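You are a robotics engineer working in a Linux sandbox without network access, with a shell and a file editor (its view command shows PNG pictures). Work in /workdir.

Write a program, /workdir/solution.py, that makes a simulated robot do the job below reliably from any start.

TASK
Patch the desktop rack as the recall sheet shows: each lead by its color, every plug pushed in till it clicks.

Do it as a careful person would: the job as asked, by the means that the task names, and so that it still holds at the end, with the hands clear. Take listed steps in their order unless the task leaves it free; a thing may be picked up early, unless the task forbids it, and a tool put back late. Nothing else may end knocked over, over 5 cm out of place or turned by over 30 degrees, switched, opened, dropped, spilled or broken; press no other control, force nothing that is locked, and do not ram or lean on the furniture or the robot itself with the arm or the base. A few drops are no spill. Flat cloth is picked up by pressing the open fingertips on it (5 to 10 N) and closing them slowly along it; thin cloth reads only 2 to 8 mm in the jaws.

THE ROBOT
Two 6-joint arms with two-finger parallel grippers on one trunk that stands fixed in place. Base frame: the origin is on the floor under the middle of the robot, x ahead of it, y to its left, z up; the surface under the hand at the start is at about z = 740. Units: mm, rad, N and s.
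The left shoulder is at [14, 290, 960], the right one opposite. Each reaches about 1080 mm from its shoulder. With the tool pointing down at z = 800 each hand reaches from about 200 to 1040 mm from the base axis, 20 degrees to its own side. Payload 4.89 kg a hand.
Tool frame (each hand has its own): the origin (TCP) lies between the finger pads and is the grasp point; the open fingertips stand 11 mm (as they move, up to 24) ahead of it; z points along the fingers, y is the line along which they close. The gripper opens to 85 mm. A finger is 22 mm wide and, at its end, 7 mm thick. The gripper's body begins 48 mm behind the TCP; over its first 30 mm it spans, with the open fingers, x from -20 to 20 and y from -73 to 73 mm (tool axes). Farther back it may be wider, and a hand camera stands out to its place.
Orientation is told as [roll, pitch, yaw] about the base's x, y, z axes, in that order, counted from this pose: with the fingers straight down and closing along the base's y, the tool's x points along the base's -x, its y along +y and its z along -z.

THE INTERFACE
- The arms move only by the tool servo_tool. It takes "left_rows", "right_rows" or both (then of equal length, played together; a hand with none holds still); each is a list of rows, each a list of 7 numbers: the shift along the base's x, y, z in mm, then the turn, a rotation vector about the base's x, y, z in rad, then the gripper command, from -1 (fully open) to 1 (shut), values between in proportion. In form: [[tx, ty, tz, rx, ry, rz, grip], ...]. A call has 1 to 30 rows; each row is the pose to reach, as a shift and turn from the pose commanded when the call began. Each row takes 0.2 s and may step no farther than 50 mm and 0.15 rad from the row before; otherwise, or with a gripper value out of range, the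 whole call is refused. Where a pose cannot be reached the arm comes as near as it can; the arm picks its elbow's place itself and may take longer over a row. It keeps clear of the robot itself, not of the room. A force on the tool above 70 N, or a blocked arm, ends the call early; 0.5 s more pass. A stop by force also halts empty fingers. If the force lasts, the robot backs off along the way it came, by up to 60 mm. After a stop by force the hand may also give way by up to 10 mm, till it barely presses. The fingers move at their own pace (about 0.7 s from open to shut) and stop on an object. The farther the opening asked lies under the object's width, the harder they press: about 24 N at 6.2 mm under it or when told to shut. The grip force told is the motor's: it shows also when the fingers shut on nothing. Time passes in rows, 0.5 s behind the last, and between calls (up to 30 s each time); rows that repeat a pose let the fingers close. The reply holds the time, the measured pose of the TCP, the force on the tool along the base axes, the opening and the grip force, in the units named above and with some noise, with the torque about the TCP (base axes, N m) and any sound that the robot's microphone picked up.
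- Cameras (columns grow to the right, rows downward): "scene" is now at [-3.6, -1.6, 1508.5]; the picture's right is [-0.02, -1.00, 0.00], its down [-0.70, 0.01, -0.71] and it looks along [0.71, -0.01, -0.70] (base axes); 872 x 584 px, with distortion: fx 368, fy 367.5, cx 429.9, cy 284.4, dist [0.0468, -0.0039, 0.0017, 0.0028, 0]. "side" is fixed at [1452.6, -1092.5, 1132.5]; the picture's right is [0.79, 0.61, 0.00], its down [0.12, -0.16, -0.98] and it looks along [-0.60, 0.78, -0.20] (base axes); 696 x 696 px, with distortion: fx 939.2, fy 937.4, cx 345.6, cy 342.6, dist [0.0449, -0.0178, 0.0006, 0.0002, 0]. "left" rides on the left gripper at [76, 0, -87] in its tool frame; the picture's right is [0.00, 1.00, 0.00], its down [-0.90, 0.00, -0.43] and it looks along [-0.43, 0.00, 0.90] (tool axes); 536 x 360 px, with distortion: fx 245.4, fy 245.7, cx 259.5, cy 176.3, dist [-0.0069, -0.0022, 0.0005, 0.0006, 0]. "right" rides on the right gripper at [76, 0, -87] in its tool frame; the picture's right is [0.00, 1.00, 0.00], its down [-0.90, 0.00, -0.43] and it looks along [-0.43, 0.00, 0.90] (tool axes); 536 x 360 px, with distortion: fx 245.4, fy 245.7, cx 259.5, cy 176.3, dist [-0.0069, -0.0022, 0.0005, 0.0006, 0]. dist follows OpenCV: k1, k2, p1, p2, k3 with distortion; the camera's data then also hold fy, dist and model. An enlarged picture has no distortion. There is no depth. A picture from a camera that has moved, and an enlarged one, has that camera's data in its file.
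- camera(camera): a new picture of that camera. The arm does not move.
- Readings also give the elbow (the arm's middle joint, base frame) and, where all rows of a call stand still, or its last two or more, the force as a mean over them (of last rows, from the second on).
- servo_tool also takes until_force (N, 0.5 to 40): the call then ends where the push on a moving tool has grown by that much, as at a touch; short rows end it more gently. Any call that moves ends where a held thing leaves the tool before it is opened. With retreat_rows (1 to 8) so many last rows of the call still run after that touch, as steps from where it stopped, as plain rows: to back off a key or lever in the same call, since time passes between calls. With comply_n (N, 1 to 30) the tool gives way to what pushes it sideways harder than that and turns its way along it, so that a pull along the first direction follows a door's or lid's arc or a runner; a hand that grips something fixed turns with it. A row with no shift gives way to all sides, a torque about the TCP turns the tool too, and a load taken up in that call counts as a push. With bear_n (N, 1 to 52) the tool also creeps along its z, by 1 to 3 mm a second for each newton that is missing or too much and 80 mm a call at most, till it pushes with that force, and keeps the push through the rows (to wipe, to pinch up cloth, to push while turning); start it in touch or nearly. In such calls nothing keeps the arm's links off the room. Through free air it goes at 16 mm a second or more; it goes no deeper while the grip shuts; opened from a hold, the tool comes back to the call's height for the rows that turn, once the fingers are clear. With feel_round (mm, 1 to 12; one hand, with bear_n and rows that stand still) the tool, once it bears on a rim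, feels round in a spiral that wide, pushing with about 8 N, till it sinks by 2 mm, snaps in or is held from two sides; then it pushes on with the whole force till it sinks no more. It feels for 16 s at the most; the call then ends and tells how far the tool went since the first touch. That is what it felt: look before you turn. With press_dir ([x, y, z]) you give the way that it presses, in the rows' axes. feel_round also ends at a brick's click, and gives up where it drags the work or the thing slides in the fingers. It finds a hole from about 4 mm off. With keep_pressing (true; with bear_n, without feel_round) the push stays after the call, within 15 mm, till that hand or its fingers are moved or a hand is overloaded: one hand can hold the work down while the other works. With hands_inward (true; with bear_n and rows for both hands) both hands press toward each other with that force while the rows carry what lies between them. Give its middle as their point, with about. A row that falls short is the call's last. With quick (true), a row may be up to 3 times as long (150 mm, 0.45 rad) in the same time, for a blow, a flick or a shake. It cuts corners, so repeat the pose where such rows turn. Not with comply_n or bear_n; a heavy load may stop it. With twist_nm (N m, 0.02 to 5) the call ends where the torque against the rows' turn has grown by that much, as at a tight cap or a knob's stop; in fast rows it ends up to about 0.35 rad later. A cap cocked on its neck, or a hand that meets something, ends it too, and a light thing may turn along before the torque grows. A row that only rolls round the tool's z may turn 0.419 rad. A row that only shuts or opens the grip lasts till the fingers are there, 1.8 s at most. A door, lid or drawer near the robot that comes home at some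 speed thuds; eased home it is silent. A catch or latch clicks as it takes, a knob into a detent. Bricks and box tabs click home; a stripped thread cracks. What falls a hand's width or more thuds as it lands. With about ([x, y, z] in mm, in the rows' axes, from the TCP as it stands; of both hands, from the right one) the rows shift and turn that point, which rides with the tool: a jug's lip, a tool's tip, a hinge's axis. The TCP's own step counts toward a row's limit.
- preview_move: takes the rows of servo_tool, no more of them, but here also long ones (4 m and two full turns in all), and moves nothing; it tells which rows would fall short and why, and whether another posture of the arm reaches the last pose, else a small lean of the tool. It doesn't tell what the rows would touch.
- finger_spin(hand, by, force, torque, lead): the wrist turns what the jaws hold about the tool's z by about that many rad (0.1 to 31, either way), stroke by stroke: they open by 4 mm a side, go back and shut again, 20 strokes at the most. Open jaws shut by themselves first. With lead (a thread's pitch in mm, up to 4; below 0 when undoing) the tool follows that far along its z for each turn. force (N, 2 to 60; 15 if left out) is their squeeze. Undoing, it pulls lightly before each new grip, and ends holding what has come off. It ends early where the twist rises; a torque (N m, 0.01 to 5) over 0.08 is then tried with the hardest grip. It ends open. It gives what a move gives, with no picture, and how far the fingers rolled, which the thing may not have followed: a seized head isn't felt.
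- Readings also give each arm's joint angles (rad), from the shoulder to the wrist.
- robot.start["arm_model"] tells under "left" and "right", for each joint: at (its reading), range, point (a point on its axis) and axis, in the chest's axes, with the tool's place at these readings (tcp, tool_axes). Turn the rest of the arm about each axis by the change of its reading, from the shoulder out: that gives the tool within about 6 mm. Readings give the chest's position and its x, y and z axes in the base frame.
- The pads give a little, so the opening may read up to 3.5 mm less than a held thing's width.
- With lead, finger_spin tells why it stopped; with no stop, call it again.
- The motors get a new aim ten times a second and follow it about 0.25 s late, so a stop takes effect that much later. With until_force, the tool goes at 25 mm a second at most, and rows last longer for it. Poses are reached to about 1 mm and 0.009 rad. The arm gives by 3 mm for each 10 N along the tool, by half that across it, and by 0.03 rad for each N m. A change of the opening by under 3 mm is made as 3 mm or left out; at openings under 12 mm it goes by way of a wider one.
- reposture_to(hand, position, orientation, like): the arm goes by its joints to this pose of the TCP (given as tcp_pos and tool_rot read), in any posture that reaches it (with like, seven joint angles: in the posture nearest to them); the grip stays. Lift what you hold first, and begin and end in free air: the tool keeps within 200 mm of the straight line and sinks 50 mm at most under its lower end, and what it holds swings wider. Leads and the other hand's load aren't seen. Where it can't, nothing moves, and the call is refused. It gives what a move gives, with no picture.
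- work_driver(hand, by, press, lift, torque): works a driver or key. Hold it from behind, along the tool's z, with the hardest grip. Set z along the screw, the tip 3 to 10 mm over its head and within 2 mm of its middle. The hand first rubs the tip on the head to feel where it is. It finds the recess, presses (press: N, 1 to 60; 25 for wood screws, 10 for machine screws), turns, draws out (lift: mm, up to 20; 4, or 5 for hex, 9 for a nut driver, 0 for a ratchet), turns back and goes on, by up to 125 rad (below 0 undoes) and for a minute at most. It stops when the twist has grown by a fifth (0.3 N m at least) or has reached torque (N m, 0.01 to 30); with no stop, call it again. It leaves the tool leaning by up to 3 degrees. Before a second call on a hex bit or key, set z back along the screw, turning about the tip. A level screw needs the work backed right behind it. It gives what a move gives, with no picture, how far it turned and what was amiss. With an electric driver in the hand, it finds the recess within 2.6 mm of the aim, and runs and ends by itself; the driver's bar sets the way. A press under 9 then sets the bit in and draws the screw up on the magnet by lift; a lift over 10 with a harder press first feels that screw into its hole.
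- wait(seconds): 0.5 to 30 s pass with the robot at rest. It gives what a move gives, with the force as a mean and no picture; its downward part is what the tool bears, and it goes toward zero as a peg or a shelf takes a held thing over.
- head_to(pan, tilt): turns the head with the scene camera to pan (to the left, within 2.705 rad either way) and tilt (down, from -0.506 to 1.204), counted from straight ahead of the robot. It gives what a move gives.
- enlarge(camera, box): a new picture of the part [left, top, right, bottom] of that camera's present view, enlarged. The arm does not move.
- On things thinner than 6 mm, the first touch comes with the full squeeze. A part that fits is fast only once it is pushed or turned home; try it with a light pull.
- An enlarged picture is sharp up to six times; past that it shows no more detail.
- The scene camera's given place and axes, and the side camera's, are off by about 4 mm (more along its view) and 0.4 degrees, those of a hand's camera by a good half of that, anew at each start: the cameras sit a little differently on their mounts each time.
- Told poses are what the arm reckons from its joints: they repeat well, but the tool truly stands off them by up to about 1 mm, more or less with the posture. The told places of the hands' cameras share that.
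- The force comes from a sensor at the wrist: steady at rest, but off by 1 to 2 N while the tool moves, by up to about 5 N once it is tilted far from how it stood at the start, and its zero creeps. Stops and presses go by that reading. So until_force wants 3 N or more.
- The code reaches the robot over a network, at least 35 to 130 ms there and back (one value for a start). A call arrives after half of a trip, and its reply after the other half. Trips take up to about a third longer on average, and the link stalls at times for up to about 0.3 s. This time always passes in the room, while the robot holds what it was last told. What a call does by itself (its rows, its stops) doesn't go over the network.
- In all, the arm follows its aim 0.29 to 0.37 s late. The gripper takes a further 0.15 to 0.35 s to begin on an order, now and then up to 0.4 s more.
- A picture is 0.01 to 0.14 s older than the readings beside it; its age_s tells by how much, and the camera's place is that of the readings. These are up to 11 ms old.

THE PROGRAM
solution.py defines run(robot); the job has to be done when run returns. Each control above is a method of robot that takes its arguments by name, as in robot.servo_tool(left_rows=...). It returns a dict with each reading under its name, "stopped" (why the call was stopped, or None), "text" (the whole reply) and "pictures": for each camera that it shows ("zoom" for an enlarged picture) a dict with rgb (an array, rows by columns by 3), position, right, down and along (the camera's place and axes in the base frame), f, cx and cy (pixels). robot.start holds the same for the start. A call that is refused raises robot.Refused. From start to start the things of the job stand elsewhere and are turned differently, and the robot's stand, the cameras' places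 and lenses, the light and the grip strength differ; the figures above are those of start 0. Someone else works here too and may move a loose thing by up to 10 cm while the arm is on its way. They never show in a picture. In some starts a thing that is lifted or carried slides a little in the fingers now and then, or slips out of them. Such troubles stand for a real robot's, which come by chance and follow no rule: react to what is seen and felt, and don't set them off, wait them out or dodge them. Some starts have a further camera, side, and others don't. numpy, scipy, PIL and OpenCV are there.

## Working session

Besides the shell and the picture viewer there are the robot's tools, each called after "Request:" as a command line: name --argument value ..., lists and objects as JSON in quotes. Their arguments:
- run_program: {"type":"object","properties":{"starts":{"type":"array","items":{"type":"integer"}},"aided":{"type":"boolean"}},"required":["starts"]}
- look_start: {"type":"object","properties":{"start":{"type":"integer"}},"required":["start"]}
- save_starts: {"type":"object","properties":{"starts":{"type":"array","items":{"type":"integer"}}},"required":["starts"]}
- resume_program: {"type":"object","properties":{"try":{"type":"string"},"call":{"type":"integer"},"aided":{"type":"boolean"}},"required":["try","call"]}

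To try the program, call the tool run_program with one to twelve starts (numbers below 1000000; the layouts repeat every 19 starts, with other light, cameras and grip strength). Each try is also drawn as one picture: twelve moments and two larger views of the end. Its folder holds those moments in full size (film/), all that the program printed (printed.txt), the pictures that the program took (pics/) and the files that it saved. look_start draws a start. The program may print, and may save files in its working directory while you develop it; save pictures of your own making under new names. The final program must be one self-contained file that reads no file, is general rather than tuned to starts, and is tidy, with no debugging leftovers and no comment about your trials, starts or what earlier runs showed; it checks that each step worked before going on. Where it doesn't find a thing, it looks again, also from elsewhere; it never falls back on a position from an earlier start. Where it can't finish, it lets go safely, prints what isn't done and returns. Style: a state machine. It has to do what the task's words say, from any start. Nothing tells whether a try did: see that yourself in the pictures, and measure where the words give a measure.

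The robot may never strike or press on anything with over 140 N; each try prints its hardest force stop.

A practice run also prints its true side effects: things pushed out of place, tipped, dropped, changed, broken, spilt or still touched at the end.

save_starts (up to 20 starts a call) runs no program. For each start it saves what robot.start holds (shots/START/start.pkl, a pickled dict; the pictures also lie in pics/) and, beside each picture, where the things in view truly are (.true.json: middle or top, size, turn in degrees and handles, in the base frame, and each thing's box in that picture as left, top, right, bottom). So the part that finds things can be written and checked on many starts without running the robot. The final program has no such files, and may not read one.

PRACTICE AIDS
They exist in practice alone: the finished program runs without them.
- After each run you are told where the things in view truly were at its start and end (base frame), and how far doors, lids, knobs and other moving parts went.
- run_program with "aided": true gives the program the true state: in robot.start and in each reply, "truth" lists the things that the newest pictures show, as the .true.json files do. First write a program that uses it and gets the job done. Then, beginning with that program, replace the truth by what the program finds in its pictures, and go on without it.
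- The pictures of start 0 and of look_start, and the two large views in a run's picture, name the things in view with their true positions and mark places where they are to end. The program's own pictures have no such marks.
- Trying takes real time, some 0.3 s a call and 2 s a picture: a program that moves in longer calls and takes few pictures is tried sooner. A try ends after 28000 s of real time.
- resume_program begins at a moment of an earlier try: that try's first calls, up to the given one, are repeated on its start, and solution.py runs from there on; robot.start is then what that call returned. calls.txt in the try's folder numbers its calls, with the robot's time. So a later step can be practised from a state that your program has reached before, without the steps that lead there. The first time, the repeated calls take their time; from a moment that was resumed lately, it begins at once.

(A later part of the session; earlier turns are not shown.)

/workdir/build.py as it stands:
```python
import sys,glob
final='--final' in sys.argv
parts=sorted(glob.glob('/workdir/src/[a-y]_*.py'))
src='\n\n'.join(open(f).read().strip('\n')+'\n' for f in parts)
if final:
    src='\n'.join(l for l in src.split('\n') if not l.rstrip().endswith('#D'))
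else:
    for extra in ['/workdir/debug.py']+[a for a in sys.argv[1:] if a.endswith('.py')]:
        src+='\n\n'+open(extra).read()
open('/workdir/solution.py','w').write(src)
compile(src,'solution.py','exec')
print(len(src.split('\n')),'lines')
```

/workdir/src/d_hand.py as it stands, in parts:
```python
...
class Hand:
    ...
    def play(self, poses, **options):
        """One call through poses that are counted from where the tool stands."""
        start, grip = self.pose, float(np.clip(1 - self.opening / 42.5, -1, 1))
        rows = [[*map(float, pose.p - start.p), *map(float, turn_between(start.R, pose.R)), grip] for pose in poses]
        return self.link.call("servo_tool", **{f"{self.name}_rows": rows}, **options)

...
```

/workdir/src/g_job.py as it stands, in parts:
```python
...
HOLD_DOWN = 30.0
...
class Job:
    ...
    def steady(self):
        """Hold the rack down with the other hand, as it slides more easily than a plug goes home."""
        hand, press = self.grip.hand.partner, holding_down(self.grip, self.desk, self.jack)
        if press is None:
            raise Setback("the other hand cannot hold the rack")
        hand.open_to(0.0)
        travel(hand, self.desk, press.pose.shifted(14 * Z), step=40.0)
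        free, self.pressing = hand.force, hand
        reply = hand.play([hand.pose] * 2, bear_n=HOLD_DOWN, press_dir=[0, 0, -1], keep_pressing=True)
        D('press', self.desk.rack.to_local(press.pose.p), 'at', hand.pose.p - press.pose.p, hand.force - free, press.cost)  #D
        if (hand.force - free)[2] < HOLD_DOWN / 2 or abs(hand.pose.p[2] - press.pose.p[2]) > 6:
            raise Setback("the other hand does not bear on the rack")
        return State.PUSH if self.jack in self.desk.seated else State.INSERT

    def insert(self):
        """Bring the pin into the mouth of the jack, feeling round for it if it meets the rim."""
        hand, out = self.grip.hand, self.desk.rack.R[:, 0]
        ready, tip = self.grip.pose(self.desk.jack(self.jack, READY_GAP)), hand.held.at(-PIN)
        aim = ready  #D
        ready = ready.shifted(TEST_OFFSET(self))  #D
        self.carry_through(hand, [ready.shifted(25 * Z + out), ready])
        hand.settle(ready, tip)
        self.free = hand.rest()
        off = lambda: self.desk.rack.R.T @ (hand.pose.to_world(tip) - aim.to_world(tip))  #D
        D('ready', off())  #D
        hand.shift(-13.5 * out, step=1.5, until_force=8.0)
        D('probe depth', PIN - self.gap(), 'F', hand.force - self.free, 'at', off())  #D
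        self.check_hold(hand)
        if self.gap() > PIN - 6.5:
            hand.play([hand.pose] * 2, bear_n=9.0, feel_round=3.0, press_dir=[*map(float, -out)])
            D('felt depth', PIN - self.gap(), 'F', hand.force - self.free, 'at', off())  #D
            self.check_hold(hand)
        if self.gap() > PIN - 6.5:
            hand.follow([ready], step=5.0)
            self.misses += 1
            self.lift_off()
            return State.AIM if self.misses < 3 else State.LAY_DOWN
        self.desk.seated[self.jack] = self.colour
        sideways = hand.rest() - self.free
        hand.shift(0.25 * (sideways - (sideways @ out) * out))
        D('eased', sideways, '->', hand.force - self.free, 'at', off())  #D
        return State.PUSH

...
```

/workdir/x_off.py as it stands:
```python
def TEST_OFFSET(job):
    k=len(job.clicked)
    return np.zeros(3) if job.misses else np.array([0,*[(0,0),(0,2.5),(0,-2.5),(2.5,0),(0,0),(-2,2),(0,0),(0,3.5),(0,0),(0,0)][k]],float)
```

Request:
run_program --starts '[0,12]' --aided true

```text
start 0: the program ran to its end; ended at 1658 s after 702 calls; force stops 0; side effects: none; picture: runs/012_start0/film.png
truly, at the start (base frame, mm): red lead middle [823.0, -293.0, 748.0]; red plug middle [697.0, -307.0, 751.0], turned 87.0 degrees; red plug middle [699.0, -267.0, 751.0], turned 87.0 degrees; yellow lead middle [819.0, -370.0, 748.0]; yellow plug middle [693.0, -383.0, 751.0], turned 87.0 degrees; yellow plug middle [695.0, -343.0, 751.0], turned 87.0 degrees; green lead middle [815.0, -445.0, 748.0]; green plug middle [690.0, -459.0, 751.0], turned 87.0 degrees; green plug middle [692.0, -419.0, 751.0], turned 87.0 degrees; white lead middle [824.0, 225.0, 748.0]; white plug middle [699.0, 205.0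, 751.0], turned 90.0 degrees; white plug middle [699.0, 245.0, 751.0], turned 90.0 degrees; blue lead middle [824.0, 325.0, 748.0]; blue plug middle [699.0, 305.0, 751.0], turned 90.0 degrees; blue plug middle [699.0, 345.0, 751.0], turned 90.0 degrees; recall sheet middle [525.0, -50.0, 873.0], turned 90.0 degrees
truly, at the end (base frame, mm): red lead middle [919.0, -177.0, 745.0]; red plug middle [784.0, -268.0, 752.0], turned 120.0 degrees; red plug middle [821.0, -109.0, 746.0], turned 84.0 degrees; yellow lead middle [819.0, -369.0, 748.0]; yellow plug middle [693.0, -382.0, 751.0], turned 87.0 degrees; yellow plug middle [695.0, -342.0, 751.0], turned 87.0 degrees; green lead middle [815.0, -445.0, 748.0]; green plug middle [689.0, -458.0, 751.0], turned 87.0 degrees; green plug middle [691.0, -418.0, 751.0], turned 87.0 degrees; white lead middle [935.0, 48.0, 746.0]; white plug middle [827.0, -26.0, 747.0], turned 98.0 degrees; white plug middle [829.0, 181.0, 752.0], turned 41.0 degrees; blue lead middle [824.0, 325.0, 748.0]; blue plug middle [699.0, 305.0, 751.0], turned 90.0 degrees; blue plug middle [699.0, 345.0, 751.0], turned 90.0 degrees; teal t-shirt middle [560.0, 540.0, 767.0], its own corners (two of the hem, then the upper outer ends) [[537.0, 591.0, 748.0], [566.0, 536.0, 747.0], [498.0, 508.0, 746.0], [675.0, 584.0, 746.0]], the middle of its top edge [595.0, 495.0, 747.0], 22% lying open
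[33 t80 p10] !! STEADY: the other hand does not bear on the rack
[64 t148 p15] !! STEADY: the other hand does not bear on the rack
[92 t212 p20] !! STEADY: the other hand does not bear on the rack
[120 t274 p25] !! STEADY: the other hand does not bear on the rack
[149 t339 p30] !! STEADY: the other hand does not bear on the rack
[177 t403 p35] !! STEADY: the other hand does not bear on the rack
[206 t468 p40] !! STEADY: the other hand does not bear on the rack
[231 t532 p45] !! STEADY: the other hand does not bear on the rack
[262 t597 p50] !! STEADY: the other hand does not bear on the rack
[287 t659 p55] !! STEADY: the other hand does not bear on the rack
[318 t726 p60] !! STEADY: the other hand does not bear on the rack
[346 t792 p65] !! STEADY: the other hand does not bear on the rack
[374 t856 p70] !! STEADY: the other hand does not bear on the rack
[403 t919 p75] !! STEADY: the other hand does not bear on the rack
[432 t995 p80] !! STEADY: the other hand does not bear on the rack
[458 t1059 p85] !! STEADY: the other hand does not bear on the rack
[484 t1123 p90] !! STEADY: the other hand does not bear on the rack
[510 t1188 p95] !! STEADY: the other hand does not bear on the rack
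[536 t1253 p100] !! STEADY: the other hand does not bear on the rack
[562 t1317 p105] !! STEADY: the other hand does not bear on the rack
[591 t1385 p110] !! STEADY: the other hand does not bear on the rack
[619 t1453 p115] !! STEADY: the other hand does not bear on the rack
[645 t1518 p120] !! STEADY: the other hand does not bear on the rack
[670 t1577 p125] !! STEADY: the other hand does not bear on the rack
[695 t1636 p130] !! STEADY: the other hand does not bear on the rack
[701 t1654 p130] !! Not done: red in jack 1, red in jack 4, white in jack 9, white in jack 6, yellow in jack 2, yellow in jack 5, blue in jack 10, blue in jack 7, green in jack 3, green in jack 8
calls 702 pics 131 real s 1026

start 12: the program ran to its end; ended at 1588 s after 675 calls; force stops 0; side effects: none; picture: runs/012_start12/film.png
truly, at the start (base frame, mm): red lead middle [974.0, -299.0, 748.0]; red plug middle [849.0, -319.0, 751.0], turned 90.0 degrees; red plug middle [849.0, -279.0, 751.0], turned 90.0 degrees; yellow lead middle [974.0, -375.0, 748.0]; yellow plug middle [849.0, -395.0, 751.0], turned 90.0 degrees; yellow plug middle [849.0, -355.0, 751.0], turned 90.0 degrees; green lead middle [974.0, -451.0, 748.0]; green plug middle [849.0, -471.0, 751.0], turned 90.0 degrees; green plug middle [849.0, -431.0, 751.0], turned 90.0 degrees; white lead middle [974.0, 223.0, 748.0]; white plug middle [849.0, 203.0, 751.0], turned 90.0 degrees; white plug middle [849.0, 243.0, 751.0], turned 90.0 degrees; blue lead middle [973.0, 323.0, 748.0]; blue plug middle [848.0, 303.0, 751.0], turned 90.0 degrees; blue plug middle [848.0, 343.0, 751.0], turned 90.0 degrees; recall sheet middle [675.0, -50.0, 873.0], turned 90.0 degrees
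truly, at the end (base frame, mm): red lead middle [1056.0, -200.0, 745.0]; red plug middle [924.0, -275.0, 752.0], turned 115.0 degrees; red plug middle [947.0, -151.0, 746.0], turned 90.0 degrees; yellow lead middle [974.0, -375.0, 748.0]; yellow plug middle [849.0, -395.0, 751.0], turned 90.0 degrees; yellow plug middle [849.0, -355.0, 751.0], turned 90.0 degrees; green lead middle [974.0, -451.0, 748.0]; green plug middle [849.0, -471.0, 751.0], turned 90.0 degrees; green plug middle [849.0, -431.0, 751.0], turned 90.0 degrees; white lead middle [1074.0, -143.0, 744.0]; white plug middle [947.0, -192.0, 746.0], turned 86.0 degrees; white plug middle [982.0, -14.0, 746.0], turned 42.0 degrees; blue lead middle [973.0, 324.0, 748.0]; blue plug middle [848.0, 303.0, 751.0], turned 90.0 degrees; blue plug middle [848.0, 343.0, 751.0], turned 91.0 degrees; teal t-shirt middle [710.0, 540.0, 767.0], its own corners (two of the hem, then the upper outer ends) [[687.0, 591.0, 748.0], [716.0, 536.0, 747.0], [648.0, 508.0, 746.0], [825.0, 584.0, 746.0]], the middle of its top edge [745.0, 495.0, 747.0], 22% lying open
[36 t85 p10] !! STEADY: the other hand does not bear on the rack
[64 t146 p15] !! STEADY: the other hand does not bear on the rack
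[92 t210 p20] !! STEADY: the other hand does not bear on the rack
[122 t276 p25] !! STEADY: the other hand does not bear on the rack
[150 t339 p30] !! STEADY: the other hand does not bear on the rack
[180 t406 p35] !! STEADY: the other hand does not bear on the rack
[208 t472 p40] !! STEADY: the other hand does not bear on the rack
[238 t540 p45] !! STEADY: the other hand does not bear on the rack
[269 t608 p50] !! STEADY: the other hand does not bear on the rack
[297 t672 p55] !! STEADY: the other hand does not bear on the rack
[325 t735 p60] !! STEADY: the other hand does not bear on the rack
[354 t799 p65] !! STEADY: the other hand does not bear on the rack
[385 t867 p70] !! STEADY: the other hand does not bear on the rack
[414 t932 p75] !! STEADY: the other hand does not bear on the rack
[442 t1007 p80] !! STEADY: the other hand does not bear on the rack
[471 t1080 p85] !! STEADY: the other hand does not bear on the rack
[500 t1148 p90] !! STEADY: the other hand does not bear on the rack
[526 t1211 p95] !! STEADY: the other hand does not bear on the rack
[558 t1283 p100] !! STEADY: the other hand does not bear on the rack
[584 t1349 p105] !! STEADY: the other hand does not bear on the rack
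[610 t1411 p110] !! STEADY: the other hand does not bear on the rack
[650 t1510 p116] !! STEADY: the other hand does not bear on the rack
[661 t1544 p118] !! FIND_PLUG: no hand can take the white plug where it lies
[667 t1563 p120] !! FIND_PLUG: no hand can take the white plug where it lies
[674 t1581 p123] !! FIND_PLUG: no hand can take the white plug where it lies
[674 t1581 p123] !! Not done: red in jack 1, red in jack 4, white in jack 9, white in jack 6, yellow in jack 2, yellow in jack 5, blue in jack 10, blue in jack 7, green in jack 3, green in jack 8
calls 675 pics 124 real s 1027
```

```bash
cd /workdir; ls runs | tail -3; cat > dbg.sh <<'EOF'
#!/bin/bash
# usage: dbg.sh run [grep -E pattern] [from call] [to call]
f=$(ls -d /workdir/runs/$1* | head -1)/debug.txt
grep -E "${2:-.}" $f | awk -F'[][ ]' -v a=${3:-0} -v b=${4:-99999} '$2>=a && $2<=b' | cut -c1-${W:-190}
EOF
chmod +x dbg.sh; ./dbg.sh 012_start0 'ready|probe|felt|eased|push|press|reply|!!|fell'
```

```text
011_start0
012_start0
012_start12
[33 t80 p10] press [ 29.   12.5 105.1] at [0.2 0.  1.8] [-0.1  1.3 -0.1] 1.7
[33 t80 p10] !! STEADY: the other hand does not bear on the rack
[64 t148 p15] press [ 29.  -12.5 104.6] at [-0.1  1.5  2.4] [ 1.1 -0.4  0.5] 1.69
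[64 t148 p15] !! STEADY: the other hand does not bear on the rack
[92 t212 p20] press [ 29.   12.5 105.1] at [ 0.5 -0.3  1.8] [-0.5  0.1  0.5] 1.7
[92 t212 p20] !! STEADY: the other hand does not bear on the rack
[120 t274 p25] press [ 29.   12.5 105.1] at [ 0.1 -0.2  2. ] [-0.1 -0.7  0.3] 1.7
[120 t274 p25] !! STEADY: the other hand does not bear on the rack
[149 t339 p30] press [ 29.  -12.5 104.6] at [-0.2 -0.2  2.2] [ 0.1 -0.4  0.1] 1.69
[149 t339 p30] !! STEADY: the other hand does not bear on the rack
[177 t403 p35] press [ 29.   12.5 105.1] at [ 0.2 -0.2  2.4] [ 0.2  0.2 -0.4] 1.7
[177 t403 p35] !! STEADY: the other hand does not bear on the rack
[206 t468 p40] press [ 29.   12.5 105.1] at [-0.4 -0.4  1.8] [-0.1 -0.4  0.2] 1.7
[206 t468 p40] !! STEADY: the other hand does not bear on the rack
[231 t532 p45] press [ 29.  117.5 105.1] at [-0.1 -0.5  2.1] [-0.1  0.2 -0.6] 1.7
[231 t532 p45] !! STEADY: the other hand does not bear on the rack
[262 t597 p50] press [ 29.  117.5 105.1] at [-0.4 -0.4  1.7] [ 0.4 -1.2  0. ] 1.7
[262 t597 p50] !! STEADY: the other hand does not bear on the rack
[287 t659 p55] press [ 29.  117.5 105.1] at [-0.3  0.1  1.6] [0.1 0.5 1.3] 1.7
[287 t659 p55] !! STEADY: the other hand does not bear on the rack
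[318 t726 p60] press [ 29.  117.5 105.1] at [-0.2 -0.4  1.5] [0.2 0.2 0.6] 1.7
[318 t726 p60] !! STEADY: the other hand does not bear on the rack
[346 t792 p65] press [ 29.  117.5 105.1] at [-0.1  0.7  2.7] [-0.1 -0.1 -0.4] 1.7
[346 t792 p65] !! STEADY: the other hand does not bear on the rack
[374 t856 p70] press [ 29.   92.5 104.6] at [ 0.4 -0.1  2.6] [-0.6 -0.5  1.3] 1.7
[374 t856 p70] !! STEADY: the other hand does not bear on the rack
[403 t919 p75] press [ 29.  117.5 105.1] at [-0.5 -0.   2.1] [0.4 0.2 1.5] 1.7
[403 t919 p75] !! STEADY: the other hand does not bear on the rack
[432 t995 p80] press [ 29.  -22.5 104.6] at [-0.1 -0.2  1.9] [-0.2  0.1  1.9] 1.68
[432 t995 p80] !! STEADY: the other hand does not bear on the rack
[458 t1059 p85] press [ 29.  -22.5 104.6] at [ 0.1 -0.2  2.7] [ 0.2 -0.1 -0.2] 1.68
[458 t1059 p85] !! STEADY: the other hand does not bear on the rack
[484 t1123 p90] press [ 29.  -22.5 104.6] at [ 0.1 -0.2  2.2] [-0.3  0.3 -0.3] 1.68
[484 t1123 p90] !! STEADY: the other hand does not bear on the rack
[510 t1188 p95] press [ 29.  -22.5 104.6] at [ 0.6 -0.7  2.3] [0.2 0.4 0.6] 1.67
[510 t1188 p95] !! STEADY: the other hand does not bear on the rack
[536 t1253 p100] press [ 29.  -22.5 104.6] at [-0.2  0.2  1.9] [ 0.7 -0.8  0.3] 1.68
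[536 t1253 p100] !! STEADY: the other hand does not bear on the rack
[562 t1317 p105] press [ 29.  -22.5 104.6] at [-0.2  0.2  2.2] [ 0.  -0.2  0.9] 1.68
[562 t1317 p105] !! STEADY: the other hand does not bear on the rack
[591 t1385 p110] press [ 29.  -22.5 104.6] at [-0.1 -0.7  2.4] [ 0.1 -0.1  0. ] 1.68
[591 t1385 p110] !! STEADY: the other hand does not bear on the rack
[619 t1453 p115] press [  29.  -122.5  105.1] at [-0.   0.   2.1] [-0.3  0.6 -0.2] 1.45
[619 t1453 p115] !! STEADY: the other hand does not bear on the rack
[645 t1518 p120] press [ 29.  166.  105.1] at [-0.   0.1  2.4] [-0.7 -0.6 -0.6] 1.63
[645 t1518 p120] !! STEADY: the other hand does not bear on the rack
[670 t1577 p125] press [ 29.  162.5 104.6] at [-0.3 -0.6  1.5] [-0.1  0.6  0.4] 1.68
[670 t1577 p125] !! STEADY: the other hand does not bear on the rack
[695 t1636 p130] press [ 29.  166.  105.1] at [-0.3 -0.6  1.9] [ 0.3 -0.2  0.1] 1.61
[695 t1636 p130] !! STEADY: the other hand does not bear on the rack
[701 t1654 p130] !! Not done: red in jack 1, red in jack 4, white in jack 9, white in jack 6, yellow in jack 2, yellow in jack 5, blue in jack 10, blue in jack 7, green in jack 3, green in j
```

```bash
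cd /workdir; python3 - <<'EOF'
p='/workdir/src/g_job.py'
s=open(p).read()
s=s.replace("reply = hand.play([hand.pose] * 2, bear_n=HOLD_DOWN","hand.play([hand.pose] * 12, bear_n=HOLD_DOWN")
s=s.replace("hand.play([hand.pose] * 2, bear_n=9.0","hand.play([hand.pose] * 4, bear_n=9.0")
open(p,'w').write(s)
EOF
echo "MAX_SETBACKS=4" >> x_off.py; python3 build.py x_off.py
```

```text
1659 lines
```

Request:
run_program --starts '[0,12]' --aided true

```text
start 0: the program ran to its end; ended at 1060 s after 473 calls; force stops 0; side effects: none; picture: runs/013_start0/film.png
truly, at the start (base frame, mm): red lead middle [823.0, -293.0, 748.0]; red plug middle [697.0, -307.0, 751.0], turned 87.0 degrees; red plug middle [699.0, -267.0, 751.0], turned 87.0 degrees; yellow lead middle [819.0, -370.0, 748.0]; yellow plug middle [693.0, -383.0, 751.0], turned 87.0 degrees; yellow plug middle [695.0, -343.0, 751.0], turned 87.0 degrees; green lead middle [815.0, -445.0, 748.0]; green plug middle [690.0, -459.0, 751.0], turned 87.0 degrees; green plug middle [692.0, -419.0, 751.0], turned 87.0 degrees; white lead middle [824.0, 225.0, 748.0]; white plug middle [699.0, 205.0, 751.0], turned 90.0 degrees; white plug middle [699.0, 245.0, 751.0], turned 90.0 degrees; blue lead middle [824.0, 325.0, 748.0]; blue plug middle [699.0, 305.0, 751.0], turned 90.0 degrees; blue plug middle [699.0, 345.0, 751.0], turned 90.0 degrees; recall sheet middle [525.0, -50.0, 873.0], turned 90.0 degrees
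truly, at the end (base frame, mm): red lead middle [878.0, -171.0, 766.0]; red plug middle [776.0, -100.0, 784.0], turned 87.0 degrees; red plug middle [770.0, -204.0, 784.0], turned 88.0 degrees; yellow lead middle [884.0, -128.0, 768.0]; yellow plug middle [779.0, -65.0, 784.0], turned 87.0 degrees; yellow plug middle [772.0, -169.0, 784.0], turned 87.0 degrees; green lead middle [877.0, -52.0, 778.0]; green plug middle [783.0, 40.0, 784.0], turned 86.0 degrees; green plug middle [774.0, -134.0, 784.0], turned 87.0 degrees; white lead middle [888.0, 33.0, 768.0]; white plug middle [785.0, 75.0, 784.0], turned 86.0 degrees; white plug middle [779.0, -29.0, 784.0], turned 87.0 degrees; blue lead middle [890.0, 63.0, 767.0]; blue plug middle [787.0, 110.0, 784.0], turned 87.0 degrees; blue plug middle [781.0, 6.0, 784.0], turned 87.0 degrees; teal t-shirt middle [560.0, 540.0, 767.0], its own corners (two of the hem, then the upper outer ends) [[537.0, 591.0, 748.0], [566.0, 536.0, 747.0], [498.0, 508.0, 746.0], [675.0, 584.0, 746.0]], the middle of its top edge [595.0, 495.0, 747.0], 22% lying open
[146 t308 p20] !! PICK: the jaws did not close on the plug
[165 t352 p23] !! PICK: the jaws did not close on the plug
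[193 t422 p28] !! INSERT: the plug has slipped out of the jaws
[472 t1056 p71] !! All plugs have clicked in as the sheet shows.
calls 473 pics 72 real s 932

start 12: the program ran to its end; ended at 1041 s after 487 calls; force stops 0; side effects: none; picture: runs/013_start12/film.png
truly, at the start (base frame, mm): red lead middle [974.0, -299.0, 748.0]; red plug middle [849.0, -319.0, 751.0], turned 90.0 degrees; red plug middle [849.0, -279.0, 751.0], turned 90.0 degrees; yellow lead middle [974.0, -375.0, 748.0]; yellow plug middle [849.0, -395.0, 751.0], turned 90.0 degrees; yellow plug middle [849.0, -355.0, 751.0], turned 90.0 degrees; green lead middle [974.0, -451.0, 748.0]; green plug middle [849.0, -471.0, 751.0], turned 90.0 degrees; green plug middle [849.0, -431.0, 751.0], turned 90.0 degrees; white lead middle [974.0, 223.0, 748.0]; white plug middle [849.0, 203.0, 751.0], turned 90.0 degrees; white plug middle [849.0, 243.0, 751.0], turned 90.0 degrees; blue lead middle [973.0, 323.0, 748.0]; blue plug middle [848.0, 303.0, 751.0], turned 90.0 degrees; blue plug middle [848.0, 343.0, 751.0], turned 90.0 degrees; recall sheet middle [675.0, -50.0, 873.0], turned 90.0 degrees
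truly, at the end (base frame, mm): red lead middle [1007.0, -162.0, 764.0]; red plug middle [899.0, -103.0, 784.0], turned 89.0 degrees; red plug middle [899.0, -208.0, 784.0], turned 90.0 degrees; yellow lead middle [1010.0, -120.0, 766.0]; yellow plug middle [899.0, -68.0, 784.0], turned 89.0 degrees; yellow plug middle [899.0, -173.0, 784.0], turned 90.0 degrees; green lead middle [999.0, -49.0, 781.0]; green plug middle [899.0, 37.0, 784.0], turned -93.0 degrees; green plug middle [899.0, -138.0, 784.0], turned 90.0 degrees; white lead middle [1008.0, 23.0, 763.0]; white plug middle [899.0, 72.0, 784.0], turned 90.0 degrees; white plug middle [899.0, -33.0, 784.0], turned 91.0 degrees; blue lead middle [1010.0, 56.0, 767.0]; blue plug middle [899.0, 107.0, 784.0], turned 90.0 degrees; blue plug middle [899.0, 2.0, 784.0], turned 90.0 degrees; teal t-shirt middle [710.0, 540.0, 767.0], its own corners (two of the hem, then the upper outer ends) [[687.0, 591.0, 748.0], [716.0, 536.0, 747.0], [648.0, 508.0, 746.0], [825.0, 584.0, 746.0]], the middle of its top edge [745.0, 495.0, 747.0], 22% lying open
[486 t1036 p67] !! All plugs have clicked in as the sheet shows.
calls 487 pics 68 real s 947
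```

```bash
cd /workdir; ./dbg.sh 013_start0 'ready|probe|felt|eased|push|press|reply|!!|fell'
```

```text
[36 t78 p10] press [ 29.   12.5 105.1] at [-0.1  0.1  0.8] [-4.9  3.4 29.4] 1.7
[41 t87 p10] ready [0.3 0.1 0.2]
[42 t90 p10] probe depth 8.16 F [ 0.8  0.1 -1.5] at [-13.1   0.2  -0.3]
[44 t92 p10] eased [ 0.5  0.1 -1.9] -> [ 0.8  0.  -2.1] at [-13.1   0.2  -0.3]
[45 t94 p10] push 26.44 gap -0.57 F [15.2  1.7 -4.3] 0 room 29.03 other [-5.7  3.9 30.1]
[46 t96 p10]   reply: heard: snap
[46 t96 p10] push 3.0 gap -2.51 F [17.9  1.1 -4. ] 1 room 29.03 other [-6.   3.8 30.2]
[73 t158 p14] press [ 29.  117.5 105.1] at [-0.1 -0.3  0.8] [-8.   2.3 30.2] 1.7
[78 t166 p14] ready [ 0.4 -0.2  3. ]
[79 t168 p14] probe depth 0.2 F [ 2.5  0.  -1.7] at [-5.1 -0.5  2.7]
[80 t174 p14]   reply: the right tool went since the first touch: [-14.5, 0.6, -3.1] stopped in row 4 (right hand): it sank and bears again, or is held from two sides; the commanded pose is 
[80 t174 p14] felt depth 14.6 F [-0.5 -0.6 -0.8] at [-19.5  -0.4  -0.8]
[82 t176 p14] eased [-1.  -0.5 -0.3] -> [-1.1 -0.1 -0.1] at [-19.5  -0.4  -0.8]
[83 t178 p14] push 20.0 gap -1.32 F [ 8.9  1.4 -3.2] 0 room 22.8 other [-6.8  0.7 30.5]
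[84 t180 p14]   reply: heard: snap
[84 t180 p14] push 3.0 gap -4.33 F [ 9.3  1.7 -3.5] 1 room 22.8 other [-6.8  0.6 30.6]
[112 t247 p18] press [ 29.  -47.5 105.1] at [ 0.1 -0.1  0.8] [-6.3 -3.6 30.3] 1.7
[117 t255 p18] ready [-0.1 -0.1 -2.1]
[118 t258 p18] probe depth 8.65 F [0.2 0.6 1. ] at [-13.5   0.1  -1.8]
[120 t260 p18] eased [0.2 0.6 1.1] -> [0.1 0.5 1. ] at [-13.5   0.1  -1.8]
[121 t262 p18]   reply: heard: snap
[121 t262 p18] push 25.95 gap -0.44 F [13.1 -2.2 -2. ] 1 room 28.81 other [-7.3 -3.3 31.2]
[146 t308 p20] !! PICK: the jaws did not close on the plug
[165 t352 p23] !! PICK: the jaws did not close on the plug
[189 t414 p28] press [  29.  -122.5  105.1] at [-0.7  0.1  0.4] [-7.8 -1.6 29.9] 1.45
[192 t420 p28]   reply: stopped in row 2 (left hand): the held thing left the tool; the commanded pose is now the measured one
[192 t420 p28] ready [0.2 2.3 0.2]
[193 t422 p28] probe depth 8.34 F [ 0.1 -0.4  0. ] at [-13.2   2.5  -0.2]
[193 t422 p28] !! INSERT: the plug has slipped out of the jaws
[217 t491 p33] press [ 29.  157.5 105.1] at [-0.3  0.3  0.3] [-7.8  2.4 29.4] 1.44
[222 t499 p33] ready [0.6 2.  0. ]
[223 t502 p33] probe depth 1.02 F [0.2 0.8 0.1] at [-5.9  2.1 -0.1]
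[224 t506 p33]   reply: the right tool went since the first touch: [-15.3, 0.4, 0.8] stopped in row 4 (right hand): it sank and bears again, or is held from two sides; the commanded pose is 
[224 t506 p33] felt depth 18.03 F [ 3.9  0.1 -2.2] at [-22.9  -0.5  -1. ]
[226 t508 p33] eased [ 3.2 -0.3 -2.4] -> [ 3.  -0.4 -0.6] at [-22.9  -0.6  -1.1]
[227 t510 p33] push 16.58 gap -1.65 F [ 9.4 -0.6 -2.3] 0 room 24.64 other [-7.2  2.9 30. ]
[228 t512 p33]   reply: heard: snap
[228 t512 p33] push 3.0 gap -4.01 F [12.8  1.2 -1.8] 1 room 24.64 other [-7.7  2.7 29.8]
[255 t575 p37] press [ 29.   22.5 104.6] at [0.3 0.1 1.6] [-7.7  2.6 30.5] 1.7
[258 t581 p37] ready [-0.2  0.2  0. ]
[259 t584 p37] probe depth 8.79 F [ 1.3  2.2 -0.5] at [-13.7   0.5  -0.4]
[261 t586 p37] eased [ 0.8  2.4 -0.4] -> [-1.3  0.6 -1.8] at [-13.5   0.5  -0.3]
[262 t588 p37]   reply: heard: snap
[262 t588 p37] push 25.98 gap -1.26 F [11.3  0.6 -3.2] 1 room 29.22 other [-6.7  2.5 30.7]
[289 t653 p41] press [ 29.  152.5 105.1] at [-0.2 -0.1  0.7] [-8.   3.  30.3] 1.7
[294 t661 p41] ready [ 0.  -2.3  1.3]
[295 t664 p41] probe depth 1.01 F [ 3.2  0.1 -1.1] at [-5.9 -1.8  0.4]
[296 t669 p41]   reply: the right tool went since the first touch: [-15.5, 2.6, 0.0] stopped in row 4 (right hand): it sank and bears again, or is held from two sides; the commanded pose is 
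[296 t669 p41] felt depth 16.85 F [ 0.1 -0.9  0.1] at [-21.7   0.1  -0.5]
[298 t672 p41] eased [-1.6  0.   0.5] -> [-1.4  0.5 -1.5] at [-21.7   0.2  -0.5]
[299 t673 p41] push 17.75 gap -1.66 F [ 9.1 -0.9 -3.7] 0 room 19.82 other [-6.2  3.4 29. ]
[300 t675 p41]   reply: heard: snap
[300 t675 p41] push 3.0 gap -4.63 F [ 9.4  1.5 -3.7] 1 room 19.82 other [-6.5  3.7 29.2]
[331 t748 p45] press [ 29.  -12.5 105.1] at [-0.1 -0.   1.1] [-7.4 -2.9 28.9] 1.7
[334 t754 p45] ready [ 0.5 -0.1 -0.1]
[335 t757 p45] probe depth 8.16 F [0.4 0.  0.4] at [-13.1   0.   -0.4]
[337 t760 p45] eased [ 0.6 -0.3  0.5] -> [ 0.5 -0.3  0.4] at [-13.2   0.1  -0.6]
[338 t761 p45]   reply: heard: snap
[338 t761 p45] push 26.33 gap -2.07 F [ 9.9 -1.2 -1.6] 1 room 28.67 other [-7.5 -3.8 29.9]
[363 t825 p49] press [  29.  -117.5  105.1] at [-0.1 -1.1  1. ] [-7.2 -1.9 29.9] 1.7
[368 t833 p49] ready [-0.4  0.3  3.5]
[369 t835 p49] probe depth 0.44 F [ 3.4 -0.3 -0.8] at [-5.3  0.2  2.9]
[370 t842 p49]   reply: the left tool went since the first touch: [-17.1, 0.4, -2.8] stopped in row 4 (left hand): it sank and bears again, or is held from two sides; the commanded pose is n
[370 t842 p49] felt depth 17.57 F [0.5 0.4 0.2] at [-22.5  -0.    0.3]
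[372 t844 p49] eased [-0.7  0.   0. ] -> [-1.  -0.2  0. ] at [-22.5  -0.    0.3]
[373 t846 p49] push 16.99 gap -0.6 F [16.2 -2.8 -4. ] 0 room 19.86 other [-8.  -2.3 31.1]
[374 t848 p49]   reply: heard: snap
[374 t848 p49] push 3.0 gap -3.6 F [15.8 -3.1 -2.6] 1 room 19.86 other [-7.8 -2.2 31.4]
[402 t924 p53] press [ 29.   82.5 105.1] at [-0.4 -0.3  0.6] [-6.   3.2 29.6] 1.7
[406 t931 p53] ready [ 0.2  0.4 -0.2]
[407 t934 p53] probe depth 8.02 F [ 1.   0.2 -1.5] at [-12.9   0.    0.3]
[409 t936 p53] eased [ 1.1  0.2 -1.5] -> [0.  0.9 0.3] at [-13.8  -0.2   0.3]
[410 t938 p53] push 25.68 gap -1.62 F [ 8.6  0.8 -2.5] 0 room 28.19 other [-5.3  3.3 30.2]
[411 t940 p53]   reply: heard: snap
[411 t940 p53] push 3.0 gap -3.82 F [ 9.9  1.4 -3.4] 1 room 28.19 other [-5.3  3.4 30.2]
[436 t1007 p57] press [ 24.  170.9 104.1] at [ 0.2 -0.2  2.9] [-7.1  1.9 30.5] 2.44
[441 t1016 p57] ready [-0.6 -0.3 -0.9]
[442 t1018 p57] probe depth 8.99 F [ 0.5  0.6 -1.3] at [-13.9  -0.5  -0.6]
[444 t1020 p57] eased [ 0.1  0.4 -1.8] -> [-0.2  0.6 -0.4] at [-13.4  -0.4  -0.6]
[445 t1022 p57] push 26.07 gap -1.69 F [ 9.7  2.8 -0.1] 0 room 27.04 other [-5.7  1.6 30.2]
[446 t1024 p57]   reply: heard: snap
[446 t1024 p57] push 3.0 gap -3.73 F [11.7  3.3 -0.7] 1 room 27.04 other [-5.8  1.4 30.3]
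[472 t1056 p71] !! All plugs have clicked in as the sheet shows.
```

```bash
cd /workdir; W=170 ./dbg.sh 013_start12 'probe|felt|push|reply: [^ht]|!!|fell|offered|plan|held|closed' | sed 's/reply: the.*//' ; echo; W=170 ./dbg.sh 013_start0 . 128 200 | grep -v track
```

```text
[17 t40 p7] plan <[ 842.9 -278.7  750.8] yaw -1.0 pitch -4.0> ('right', '<d 25.2 y 0.00 depth 2.6 tilt 5.0 yaw 0.0>', 9) 1.59
[20 t46 p8] plan <[ 842.9 -278.7  751.2] yaw 0.4 pitch -1.1> ('right', '<d 25.2 y 0.00 depth 2.6 tilt 5.0 yaw 0.0>', 9) 1.59
[28 t61 p8] closed 12.5 35.0
[33 t71 p10] held <d 25.7 y 0.20 depth 2.2 tilt 3.3 yaw 0.0> was <d 25.8 y 0.00 depth 2.6 tilt 5.0 yaw 0.0> 0.87
[40 t92 p10] probe depth 8.06 F [ 0.  -0.5 -1.4] at [-13.    0.3   0.1]
[43 t96 p10] push 26.54 gap -2.37 F [ 9.2  0.7 -2.1] 1 room 29.16 other [-5.7  2.4 30.4]
[52 t113 p11] plan <[ 876.2 -297.4  751. ] yaw 9.3 pitch -3.2> ('right', '<d 28.7 y 0.00 depth 4.3 tilt 9.0 yaw 0.0>', 0) 1.39
[55 t118 p12] plan <[ 876.9 -297.7  750.1] yaw 10.9 pitch -0.3> ('right', '<d 28.7 y 0.00 depth 4.3 tilt 9.0 yaw 0.0>', 0) 1.39
[63 t132 p12] closed 12.9 34.8
[68 t147 p14] held <d 29.6 y 0.29 depth 3.6 tilt 8.2 yaw 0.0> was <d 29.3 y 0.00 depth 2.9 tilt 8.8 yaw 0.0> 0.89
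[74 t163 p14] probe depth -0.12 F [ 0.3 -0.1  0.4] at [-4.8 -0.2  2.7]
[75 t167 p14]   
[75 t167 p14] felt depth 11.41 F [0.3 0.2 0.1] at [-16.3   0.7  -0.9]
[78 t171 p14] push 23.2 gap 1.04 F [20.8  2.5 -2.5] 0 room 22.16 other [-7.9  1.3 30.2]
[79 t173 p14] push 3.0 gap -0.73 F [22.3  1.7 -3.5] 0 room 22.16 other [-8.1  1.3 30.6]
[80 t174 p14] push 3.0 gap -7.42 F [12.3  1.4 -3. ] 0 room 22.16 other [-7.8  1.2 30.5]
[81 t176 p14] push 3.0 gap -8.61 F [21.2  2.5 -4. ] 0 room 22.16 other [-8.6  1.4 30.6]
[94 t197 p15] closed 12.5 34.6
[97 t207 p15] push 5.73 gap -2.31 F [12.5  0.7 -0.1] 1 room 5.25 other [-8.6  1.1 31. ]
[106 t231 p16] plan <[841.6 201.6 751.3] yaw 0.7 pitch -0.1> ('left', '<d 28.7 y 0.00 depth 4.3 tilt 9.0 yaw 0.0>', 0) 1.79
[109 t238 p17] plan <[841.1 202.1 754.6] yaw 0.8 pitch -4.8> ('left', '<d 28.7 y 0.00 depth 4.3 tilt 9.0 yaw 0.0>', 0) 1.79
[114 t249 p17] closed 12.9 34.7
[119 t261 p19] held <d 27.3 y -0.13 depth 4.9 tilt 4.7 yaw 0.2> was <d 29.2 y 0.00 depth 6.6 tilt 8.9 yaw 0.0> 0.91
[127 t281 p19] probe depth 8.99 F [0.1 0.1 0.1] at [-13.9  -0.4  -1.6]
[130 t284 p19] push 25.74 gap -0.92 F [14.8 -1.5 -0.2] 1 room 25.02 other [-7.1 -2.  30.4]
[139 t300 p20] plan <[887.2 204.8 751.4] yaw -24.8 pitch -2.7> ('left', '<d -15.0 y 0.00 depth 5.7 tilt 0.0 yaw 0.0>', 0) ('right', '<d 32.0 y 0.00 depth 6.5 tilt 9.0 yaw
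[142 t307 p21] plan <[887.  206.  753.1] yaw -24.1 pitch -3.7> ('left', '<d -15.0 y 0.00 depth 5.7 tilt 0.0 yaw 0.0>', 0) ('right', '<d 32.0 y 0.00 depth 6.5 tilt 9.0 yaw
[148 t320 p21] closed 6.2 33.2
[154 t343 p22] offered <[936.2 -19.8 854.1] yaw 4.3 pitch 1.1> <d -16.7 y -0.59 depth 5.7 tilt -4.3 yaw 1.8> was <d -15.6 y -0.00 depth 8.3 tilt -0.1 yaw -0.0> 0.88
[160 t352 p22] closed 12.9 34.7
[166 t361 p24] held <d 31.6 y 0.02 depth 5.3 tilt 8.8 yaw -0.2> was <d 32.0 y 0.00 depth 6.3 tilt 8.8 yaw -0.0> 0.9
[175 t382 p24] probe depth 8.7 F [ 1.3 -3.8  0.4] at [-13.6   0.8   0.2]
[178 t385 p24] push 25.9 gap -3.0 F [ 9.1 -2.2  0.6] 1 room 22.14 other [-7.4  0.8 30. ]
[187 t402 p25] plan <[ 842.9 -355.   750.4] yaw -0.5 pitch -3.5> ('right', '<d 25.4 y 0.00 depth 4.9 tilt 5.0 yaw 0.0>', 0) 0.45
[190 t408 p26] plan <[ 843.  -354.7  751.1] yaw -0.2 pitch -1.4> ('right', '<d 25.4 y 0.00 depth 4.9 tilt 5.0 yaw 0.0>', 0) 0.45
[200 t423 p26] closed 12.9 34.6
[205 t438 p28] held <d 25.7 y -0.01 depth 4.2 tilt 3.6 yaw 0.2> was <d 25.4 y 0.00 depth 4.3 tilt 5.1 yaw 0.0> 0.86
[211 t455 p28] probe depth 8.27 F [ 0.1 -1.4 -0.1] at [-13.2  -0.1  -0.5]
[214 t459 p28] push 26.63 gap -1.54 F [12.8 -0.2 -2.8] 0 room 28.13 other [-7.   2.7 29.8]
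[215 t461 p28] push 3.0 gap -4.24 F [13.6 -0.5 -2.8] 0 room 28.13 other [-7.2  2.6 29.8]
[216 t462 p28] push 3.0 gap -6.22 F [17.  -0.3 -3.4] 0 room 28.13 other [-8.9  3.8 30.8]
[217 t464 p28] push 3.0 gap -7.89 F [20.7  1.5 -4.7] 1 room 28.13 other [-8.8  3.6 30.7]
[226 t482 p29] plan <[ 908.2 -338.2  751.9] yaw 33.9 pitch -2.8> ('right', '<d 28.7 y 0.00 depth 4.3 tilt 9.0 yaw 0.0>', 0) 2.07
[229 t488 p30] plan <[ 910.4 -337.5  751. ] yaw 34.6 pitch -4.6> ('right', '<d 28.7 y 0.00 depth 4.3 tilt 9.0 yaw 0.0>', 0) 2.07
[240 t504 p30] closed 12.9 35.2
[245 t520 p32] held <d 29.7 y 0.10 depth 4.2 tilt 3.9 yaw 0.2> was <d 28.6 y -0.00 depth 2.3 tilt 8.9 yaw 0.0> 0.88
[251 t536 p32] probe depth -0.08 F [-0.1  0.2 -0.9] at [-4.8 -1.9  3.4]
[252 t544 p32]   
[252 t544 p32] felt depth 17.74 F [ 0.2 -0.1 -1.1] at [-22.6   1.3  -2.9]
[255 t548 p32] push 16.86 gap -1.77 F [10.1  2.2 -2.2] 0 room 18.29 other [-7.4  1.1 29.6]
[256 t550 p32] push 3.0 gap -4.67 F [11.   1.1 -1.5] 1 room 18.29 other [-7.2  1.3 29.9]
[265 t571 p33] plan <[841.4 301.8 750.9] yaw 1.2 pitch -1.3> ('left', '<d 22.4 y 0.00 depth 4.9 tilt 5.0 yaw 0.0>', 0) 1.05
[268 t578 p34] plan <[841.5 302.  751.3] yaw 0.6 pitch -1.1> ('left', '<d 22.4 y 0.00 depth 4.9 tilt 5.0 yaw 0.0>', 0) 1.05
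[276 t591 p34] closed 12.9 35.1
[281 t606 p36] held <d 22.8 y 0.24 depth 4.3 tilt 4.1 yaw 0.1> was <d 22.9 y -0.00 depth 4.5 tilt 5.1 yaw -0.0> 0.83
[290 t627 p36] probe depth 8.58 F [-0.2  0.6  0.6] at [-13.5   0.3  -0.3]
[293 t631 p36] push 25.92 gap -1.31 F [12.8 -0.7 -2.3] 1 room 24.53 other [-6.4 -2.6 30.9]
[302 t647 p37] plan <[918.2 274.3 751.5] yaw -36.5 pitch -1.3> ('left', '<d 31.7 y 0.00 depth 4.3 tilt 9.0 yaw 0.0>', 0) 4.05
[305 t653 p38] plan <[918.8 276.2 750.1] yaw -37.8 pitch -0.3> ('left', '<d 31.7 y 0.00 depth 4.3 tilt 9.0 yaw 0.0>', 0) 4.05
[315 t668 p38] closed 12.9 34.5
[320 t685 p40] held <d 30.3 y -0.10 depth 4.2 tilt 8.1 yaw 0.1> was <d 31.2 y 0.00 depth 3.6 tilt 8.8 yaw -0.0> 0.87
[328 t703 p40] probe depth 0.35 F [ 1.7 -0.5 -0.2] at [-5.3  0.6  4.2]
[329 t710 p40]   
[329 t710 p40] felt depth 9.53 F [ 0.6 -0.9 -0.2] at [-14.4   1.2   1.4]
[332 t714 p40] push 25.07 gap 2.49 F [25.7 -4.3 -0.3] 0 room 23.23 other [-7.8 -1.5 30.7]
[352 t764 p43] closed 12.9 35.1
[356 t776 p43] push 21.19 gap -1.63 F [11.  -3.7  0.8] 0 room 17.19 other [-7.8 -2.4 30.3]
[357 t778 p43] push 3.0 gap -4.54 F [13.9 -4.7  0.6] 1 room 17.19 other [-8.1 -2.4 30.8]
[366 t799 p44] plan <[ 843.3 -430.8  751. ] yaw -1.5 pitch -3.8> ('right', '<d 25.4 y 0.00 depth 4.9 tilt 5.0 yaw 0.0>', 0) 0.9
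[369 t806 p45] plan <[ 843.  -430.7  751.4] yaw -0.0 pitch -1.5> ('right', '<d 25.4 y 0.00 depth 4.9 tilt 5.0 yaw 0.0>', 0) 0.9
[380 t822 p45] closed 12.9 34.6
[385 t841 p47] held <d 25.7 y 0.05 depth 4.0 tilt 3.5 yaw 0.2> was <d 26.0 y 0.00 depth 3.9 tilt 5.3 yaw -0.0> 0.88
[391 t859 p47] probe depth 7.7 F [ 0.7 -0.5 -0.3] at [-12.6   0.3  -0.5]
[394 t862 p47] push 26.8 gap -1.69 F [13.2  1.5 -2.5] 1 room 27.69 other [-7.7  1.4 31.4]
[403 t878 p48] plan <[ 959.9 -340.3  750.8] yaw 50.7 pitch 0.2> ('right', '<d -15.0 y 0.00 depth 5.7 tilt 0.0 yaw 0.0>', 0) ('left', '<d 32.5 y 0.00 depth 6.5 tilt 13.0 y
[406 t886 p49] plan <[ 960.1 -340.5  752.1] yaw 50.6 pitch 0.6> ('right', '<d -15.0 y 0.00 depth 5.7 tilt 0.0 yaw 0.0>', 0) ('left', '<d 32.5 y 0.00 depth 6.5 tilt 13.0 y
[412 t899 p49] closed 6.2 33.7
[418 t925 p50] offered <[933.5   7.7 854.9] yaw -3.2 pitch 2.0> <d -14.3 y -0.44 depth 5.9 tilt -3.3 yaw 0.1> was <d -13.7 y -0.00 depth 6.8 tilt -0.1 yaw 0.0> 0.92
[422 t933 p50] closed 12.9 35.3
[428 t942 p52] held <d 32.1 y -0.23 depth 4.2 tilt 13.5 yaw -0.1> was <d 32.8 y -0.00 depth 6.1 tilt 13.2 yaw -0.0> 0.89
[437 t962 p52] probe depth 7.76 F [ 0.5  0.4 -0.5] at [-12.7  -0.1  -0.5]
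[440 t966 p52] push 26.84 gap 1.95 F [27.1 -4.  -0.7] 0 room 22.9 other [-10.4  -2.9  31.1]
[455 t988 p53] closed 12.5 35.0
[458 t998 p53] push 17.97 gap -2.01 F [12.  -0.4 -0.2] 0 room 15.05 other [-7.6 -2.9 30.3]
[459 t999 p53] push 3.0 gap -5.03 F [12.4  0.1  0.2] 0 room 15.05 other [-7.2 -2.7 30.5]
[460 t1001 p53] push 3.0 gap -6.67 F [16.3 -0.1  0. ] 1 room 15.05 other [-7.9 -2.9 30.6]
[486 t1036 p67] !! All plugs have clicked in as the sheet shows.

[130 t279 p19]   spot white <[765.1 183.6 748.3] yaw -17.2 pitch -2.5> 0.81 0.88
[130 t279 p19]   spot white <[946.6  48.1 749.3] yaw 96.0 pitch 5.1> 0.46 0.59
[130 t279 p19]   spot white <[943.6  70.3 750.3] yaw 74.9 pitch -0.4> 0.25 0.53
[130 t279 p19] plan <[765.1 183.6 748.3] yaw -17.2 pitch -2.5> ('left', '<d 22.0 y 0.00 depth 3.4 tilt 0.0 yaw 0.0>', -9) 1.32
[130 t279 p19] == PICK white 5
[133 t286 p20]   spot white <[763.9 184.4 752.6] yaw -18.9 pitch -1.0> 0.84 0.94
[133 t286 p20] plan <[763.9 184.4 752.6] yaw -18.9 pitch -1.0> ('left', '<d 25.0 y 0.00 depth 4.4 tilt 0.0 yaw 0.0>', -5) 0.93
[140 t298 p20] down stopped in row 9 (left hand): the force on the tool changed by as much as was asked; the commanded pose now lies on the row's line, as far along as th
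[144 t304 p20] closed 0.0 14.2
[146 t308 p20] !! PICK: the jaws did not close on the plug
[146 t308 p20] == RECOVER white 5
[146 t308 p20] == FIND_RACK white 5
[149 t314 p21] rack <[720.  -44.3 741.1] -2.53> 0.65 0.86
[149 t314 p21] == CHOOSE white 5
[149 t314 p21] == FIND_PLUG white 5
[152 t324 p22]   spot white <[763.1 184.  751.2] yaw -18.1 pitch 2.0> 0.81 0.96
[152 t324 p22]   spot white <[947.4  52.1 751.7] yaw 86.9 pitch -1.1> 0.27 0.56
[152 t324 p22] plan <[763.1 184.  751.2] yaw -18.1 pitch 2.0> ('left', '<d 28.0 y 0.00 depth 4.4 tilt 0.0 yaw 0.0>', -5) 1.48
[152 t324 p22] == PICK white 5
[155 t334 p23]   spot white <[765.3 184.6 751.9] yaw -19.3 pitch -3.5> 0.86 0.86
[155 t334 p23]   spot white <[778.5 179.9 751.8] yaw 160.4 pitch 8.1> 0.12 0.6
[155 t334 p23] plan <[765.3 184.6 751.9] yaw -19.3 pitch -3.5> ('left', '<d 22.0 y 0.00 depth 4.4 tilt 0.0 yaw 0.0>', -5) 1.03
[159 t343 p23] down stopped in row 8 (left hand): the force on the tool changed by as much as was asked; the commanded pose now lies on the row's line, as far along as th
[163 t348 p23] closed 0.0 14.0
[165 t352 p23] !! PICK: the jaws did not close on the plug
[165 t352 p23] == RECOVER white 5
[165 t352 p23] == FIND_RACK white 5
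[168 t359 p24] rack <[720.2 -44.3 741.1] -2.51> 0.65 0.85
[168 t359 p24] == CHOOSE white 5
[168 t359 p24] == FIND_PLUG white 5
[171 t367 p25]   spot white <[762.9 184.8 751.1] yaw -19.2 pitch 2.0> 0.82 0.97
[171 t367 p25]   spot white <[945.8  51.6 752.4] yaw 82.6 pitch -3.2> 0.23 0.64
[171 t367 p25] plan <[762.9 184.8 751.1] yaw -19.2 pitch 2.0> ('left', '<d 22.0 y 0.00 depth 3.4 tilt 0.0 yaw 0.0>', -9) 1.47
[171 t367 p25] == PICK white 5
[174 t374 p26]   spot white <[763.7 185.8 753.1] yaw -19.8 pitch -0.9> 0.85 0.99
[174 t374 p26] plan <[763.7 185.8 753.1] yaw -19.8 pitch -0.9> ('left', '<d 28.0 y 0.00 depth 4.4 tilt 0.0 yaw 0.0>', -5) 1.12
[178 t384 p26] down stopped in row 10 (left hand): the force on the tool changed by as much as was asked; the commanded pose now lies on the row's line, as far along as t
[182 t389 p26] closed 11.5 23.8
[183 t391 p26] == AIM white 5
[187 t405 p28] held <d 28.3 y 0.41 depth -0.7 tilt -1.7 yaw -0.4> was <d 28.0 y -0.00 depth 0.3 tilt 0.3 yaw 0.0> 0.95
[187 t405 p28] insertion roll -8.0 0.1
[187 t405 p28] == STEADY white 5
[189 t414 p28] press [  29.  -122.5  105.1] at [-0.7  0.1  0.4] [-7.8 -1.6 29.9] 1.45
[189 t414 p28] == INSERT white 5
[192 t420 p28]   reply: stopped in row 2 (left hand): the held thing left the tool; the commanded pose is now the measured one
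[192 t420 p28] ready [0.2 2.3 0.2]
[193 t422 p28] probe depth 8.34 F [ 0.1 -0.4  0. ] at [-13.2   2.5  -0.2]
[193 t422 p28] !! INSERT: the plug has slipped out of the jaws
[193 t422 p28] == RECOVER white 5
[195 t428 p28] == FIND_RACK white 5
[198 t438 p29] rack <[719.9 -44.3 741.1] -2.50> 0.66 0.87
[198 t438 p29] == CHOOSE white 5
[198 t438 p29] == FIND_PLUG white 5
```

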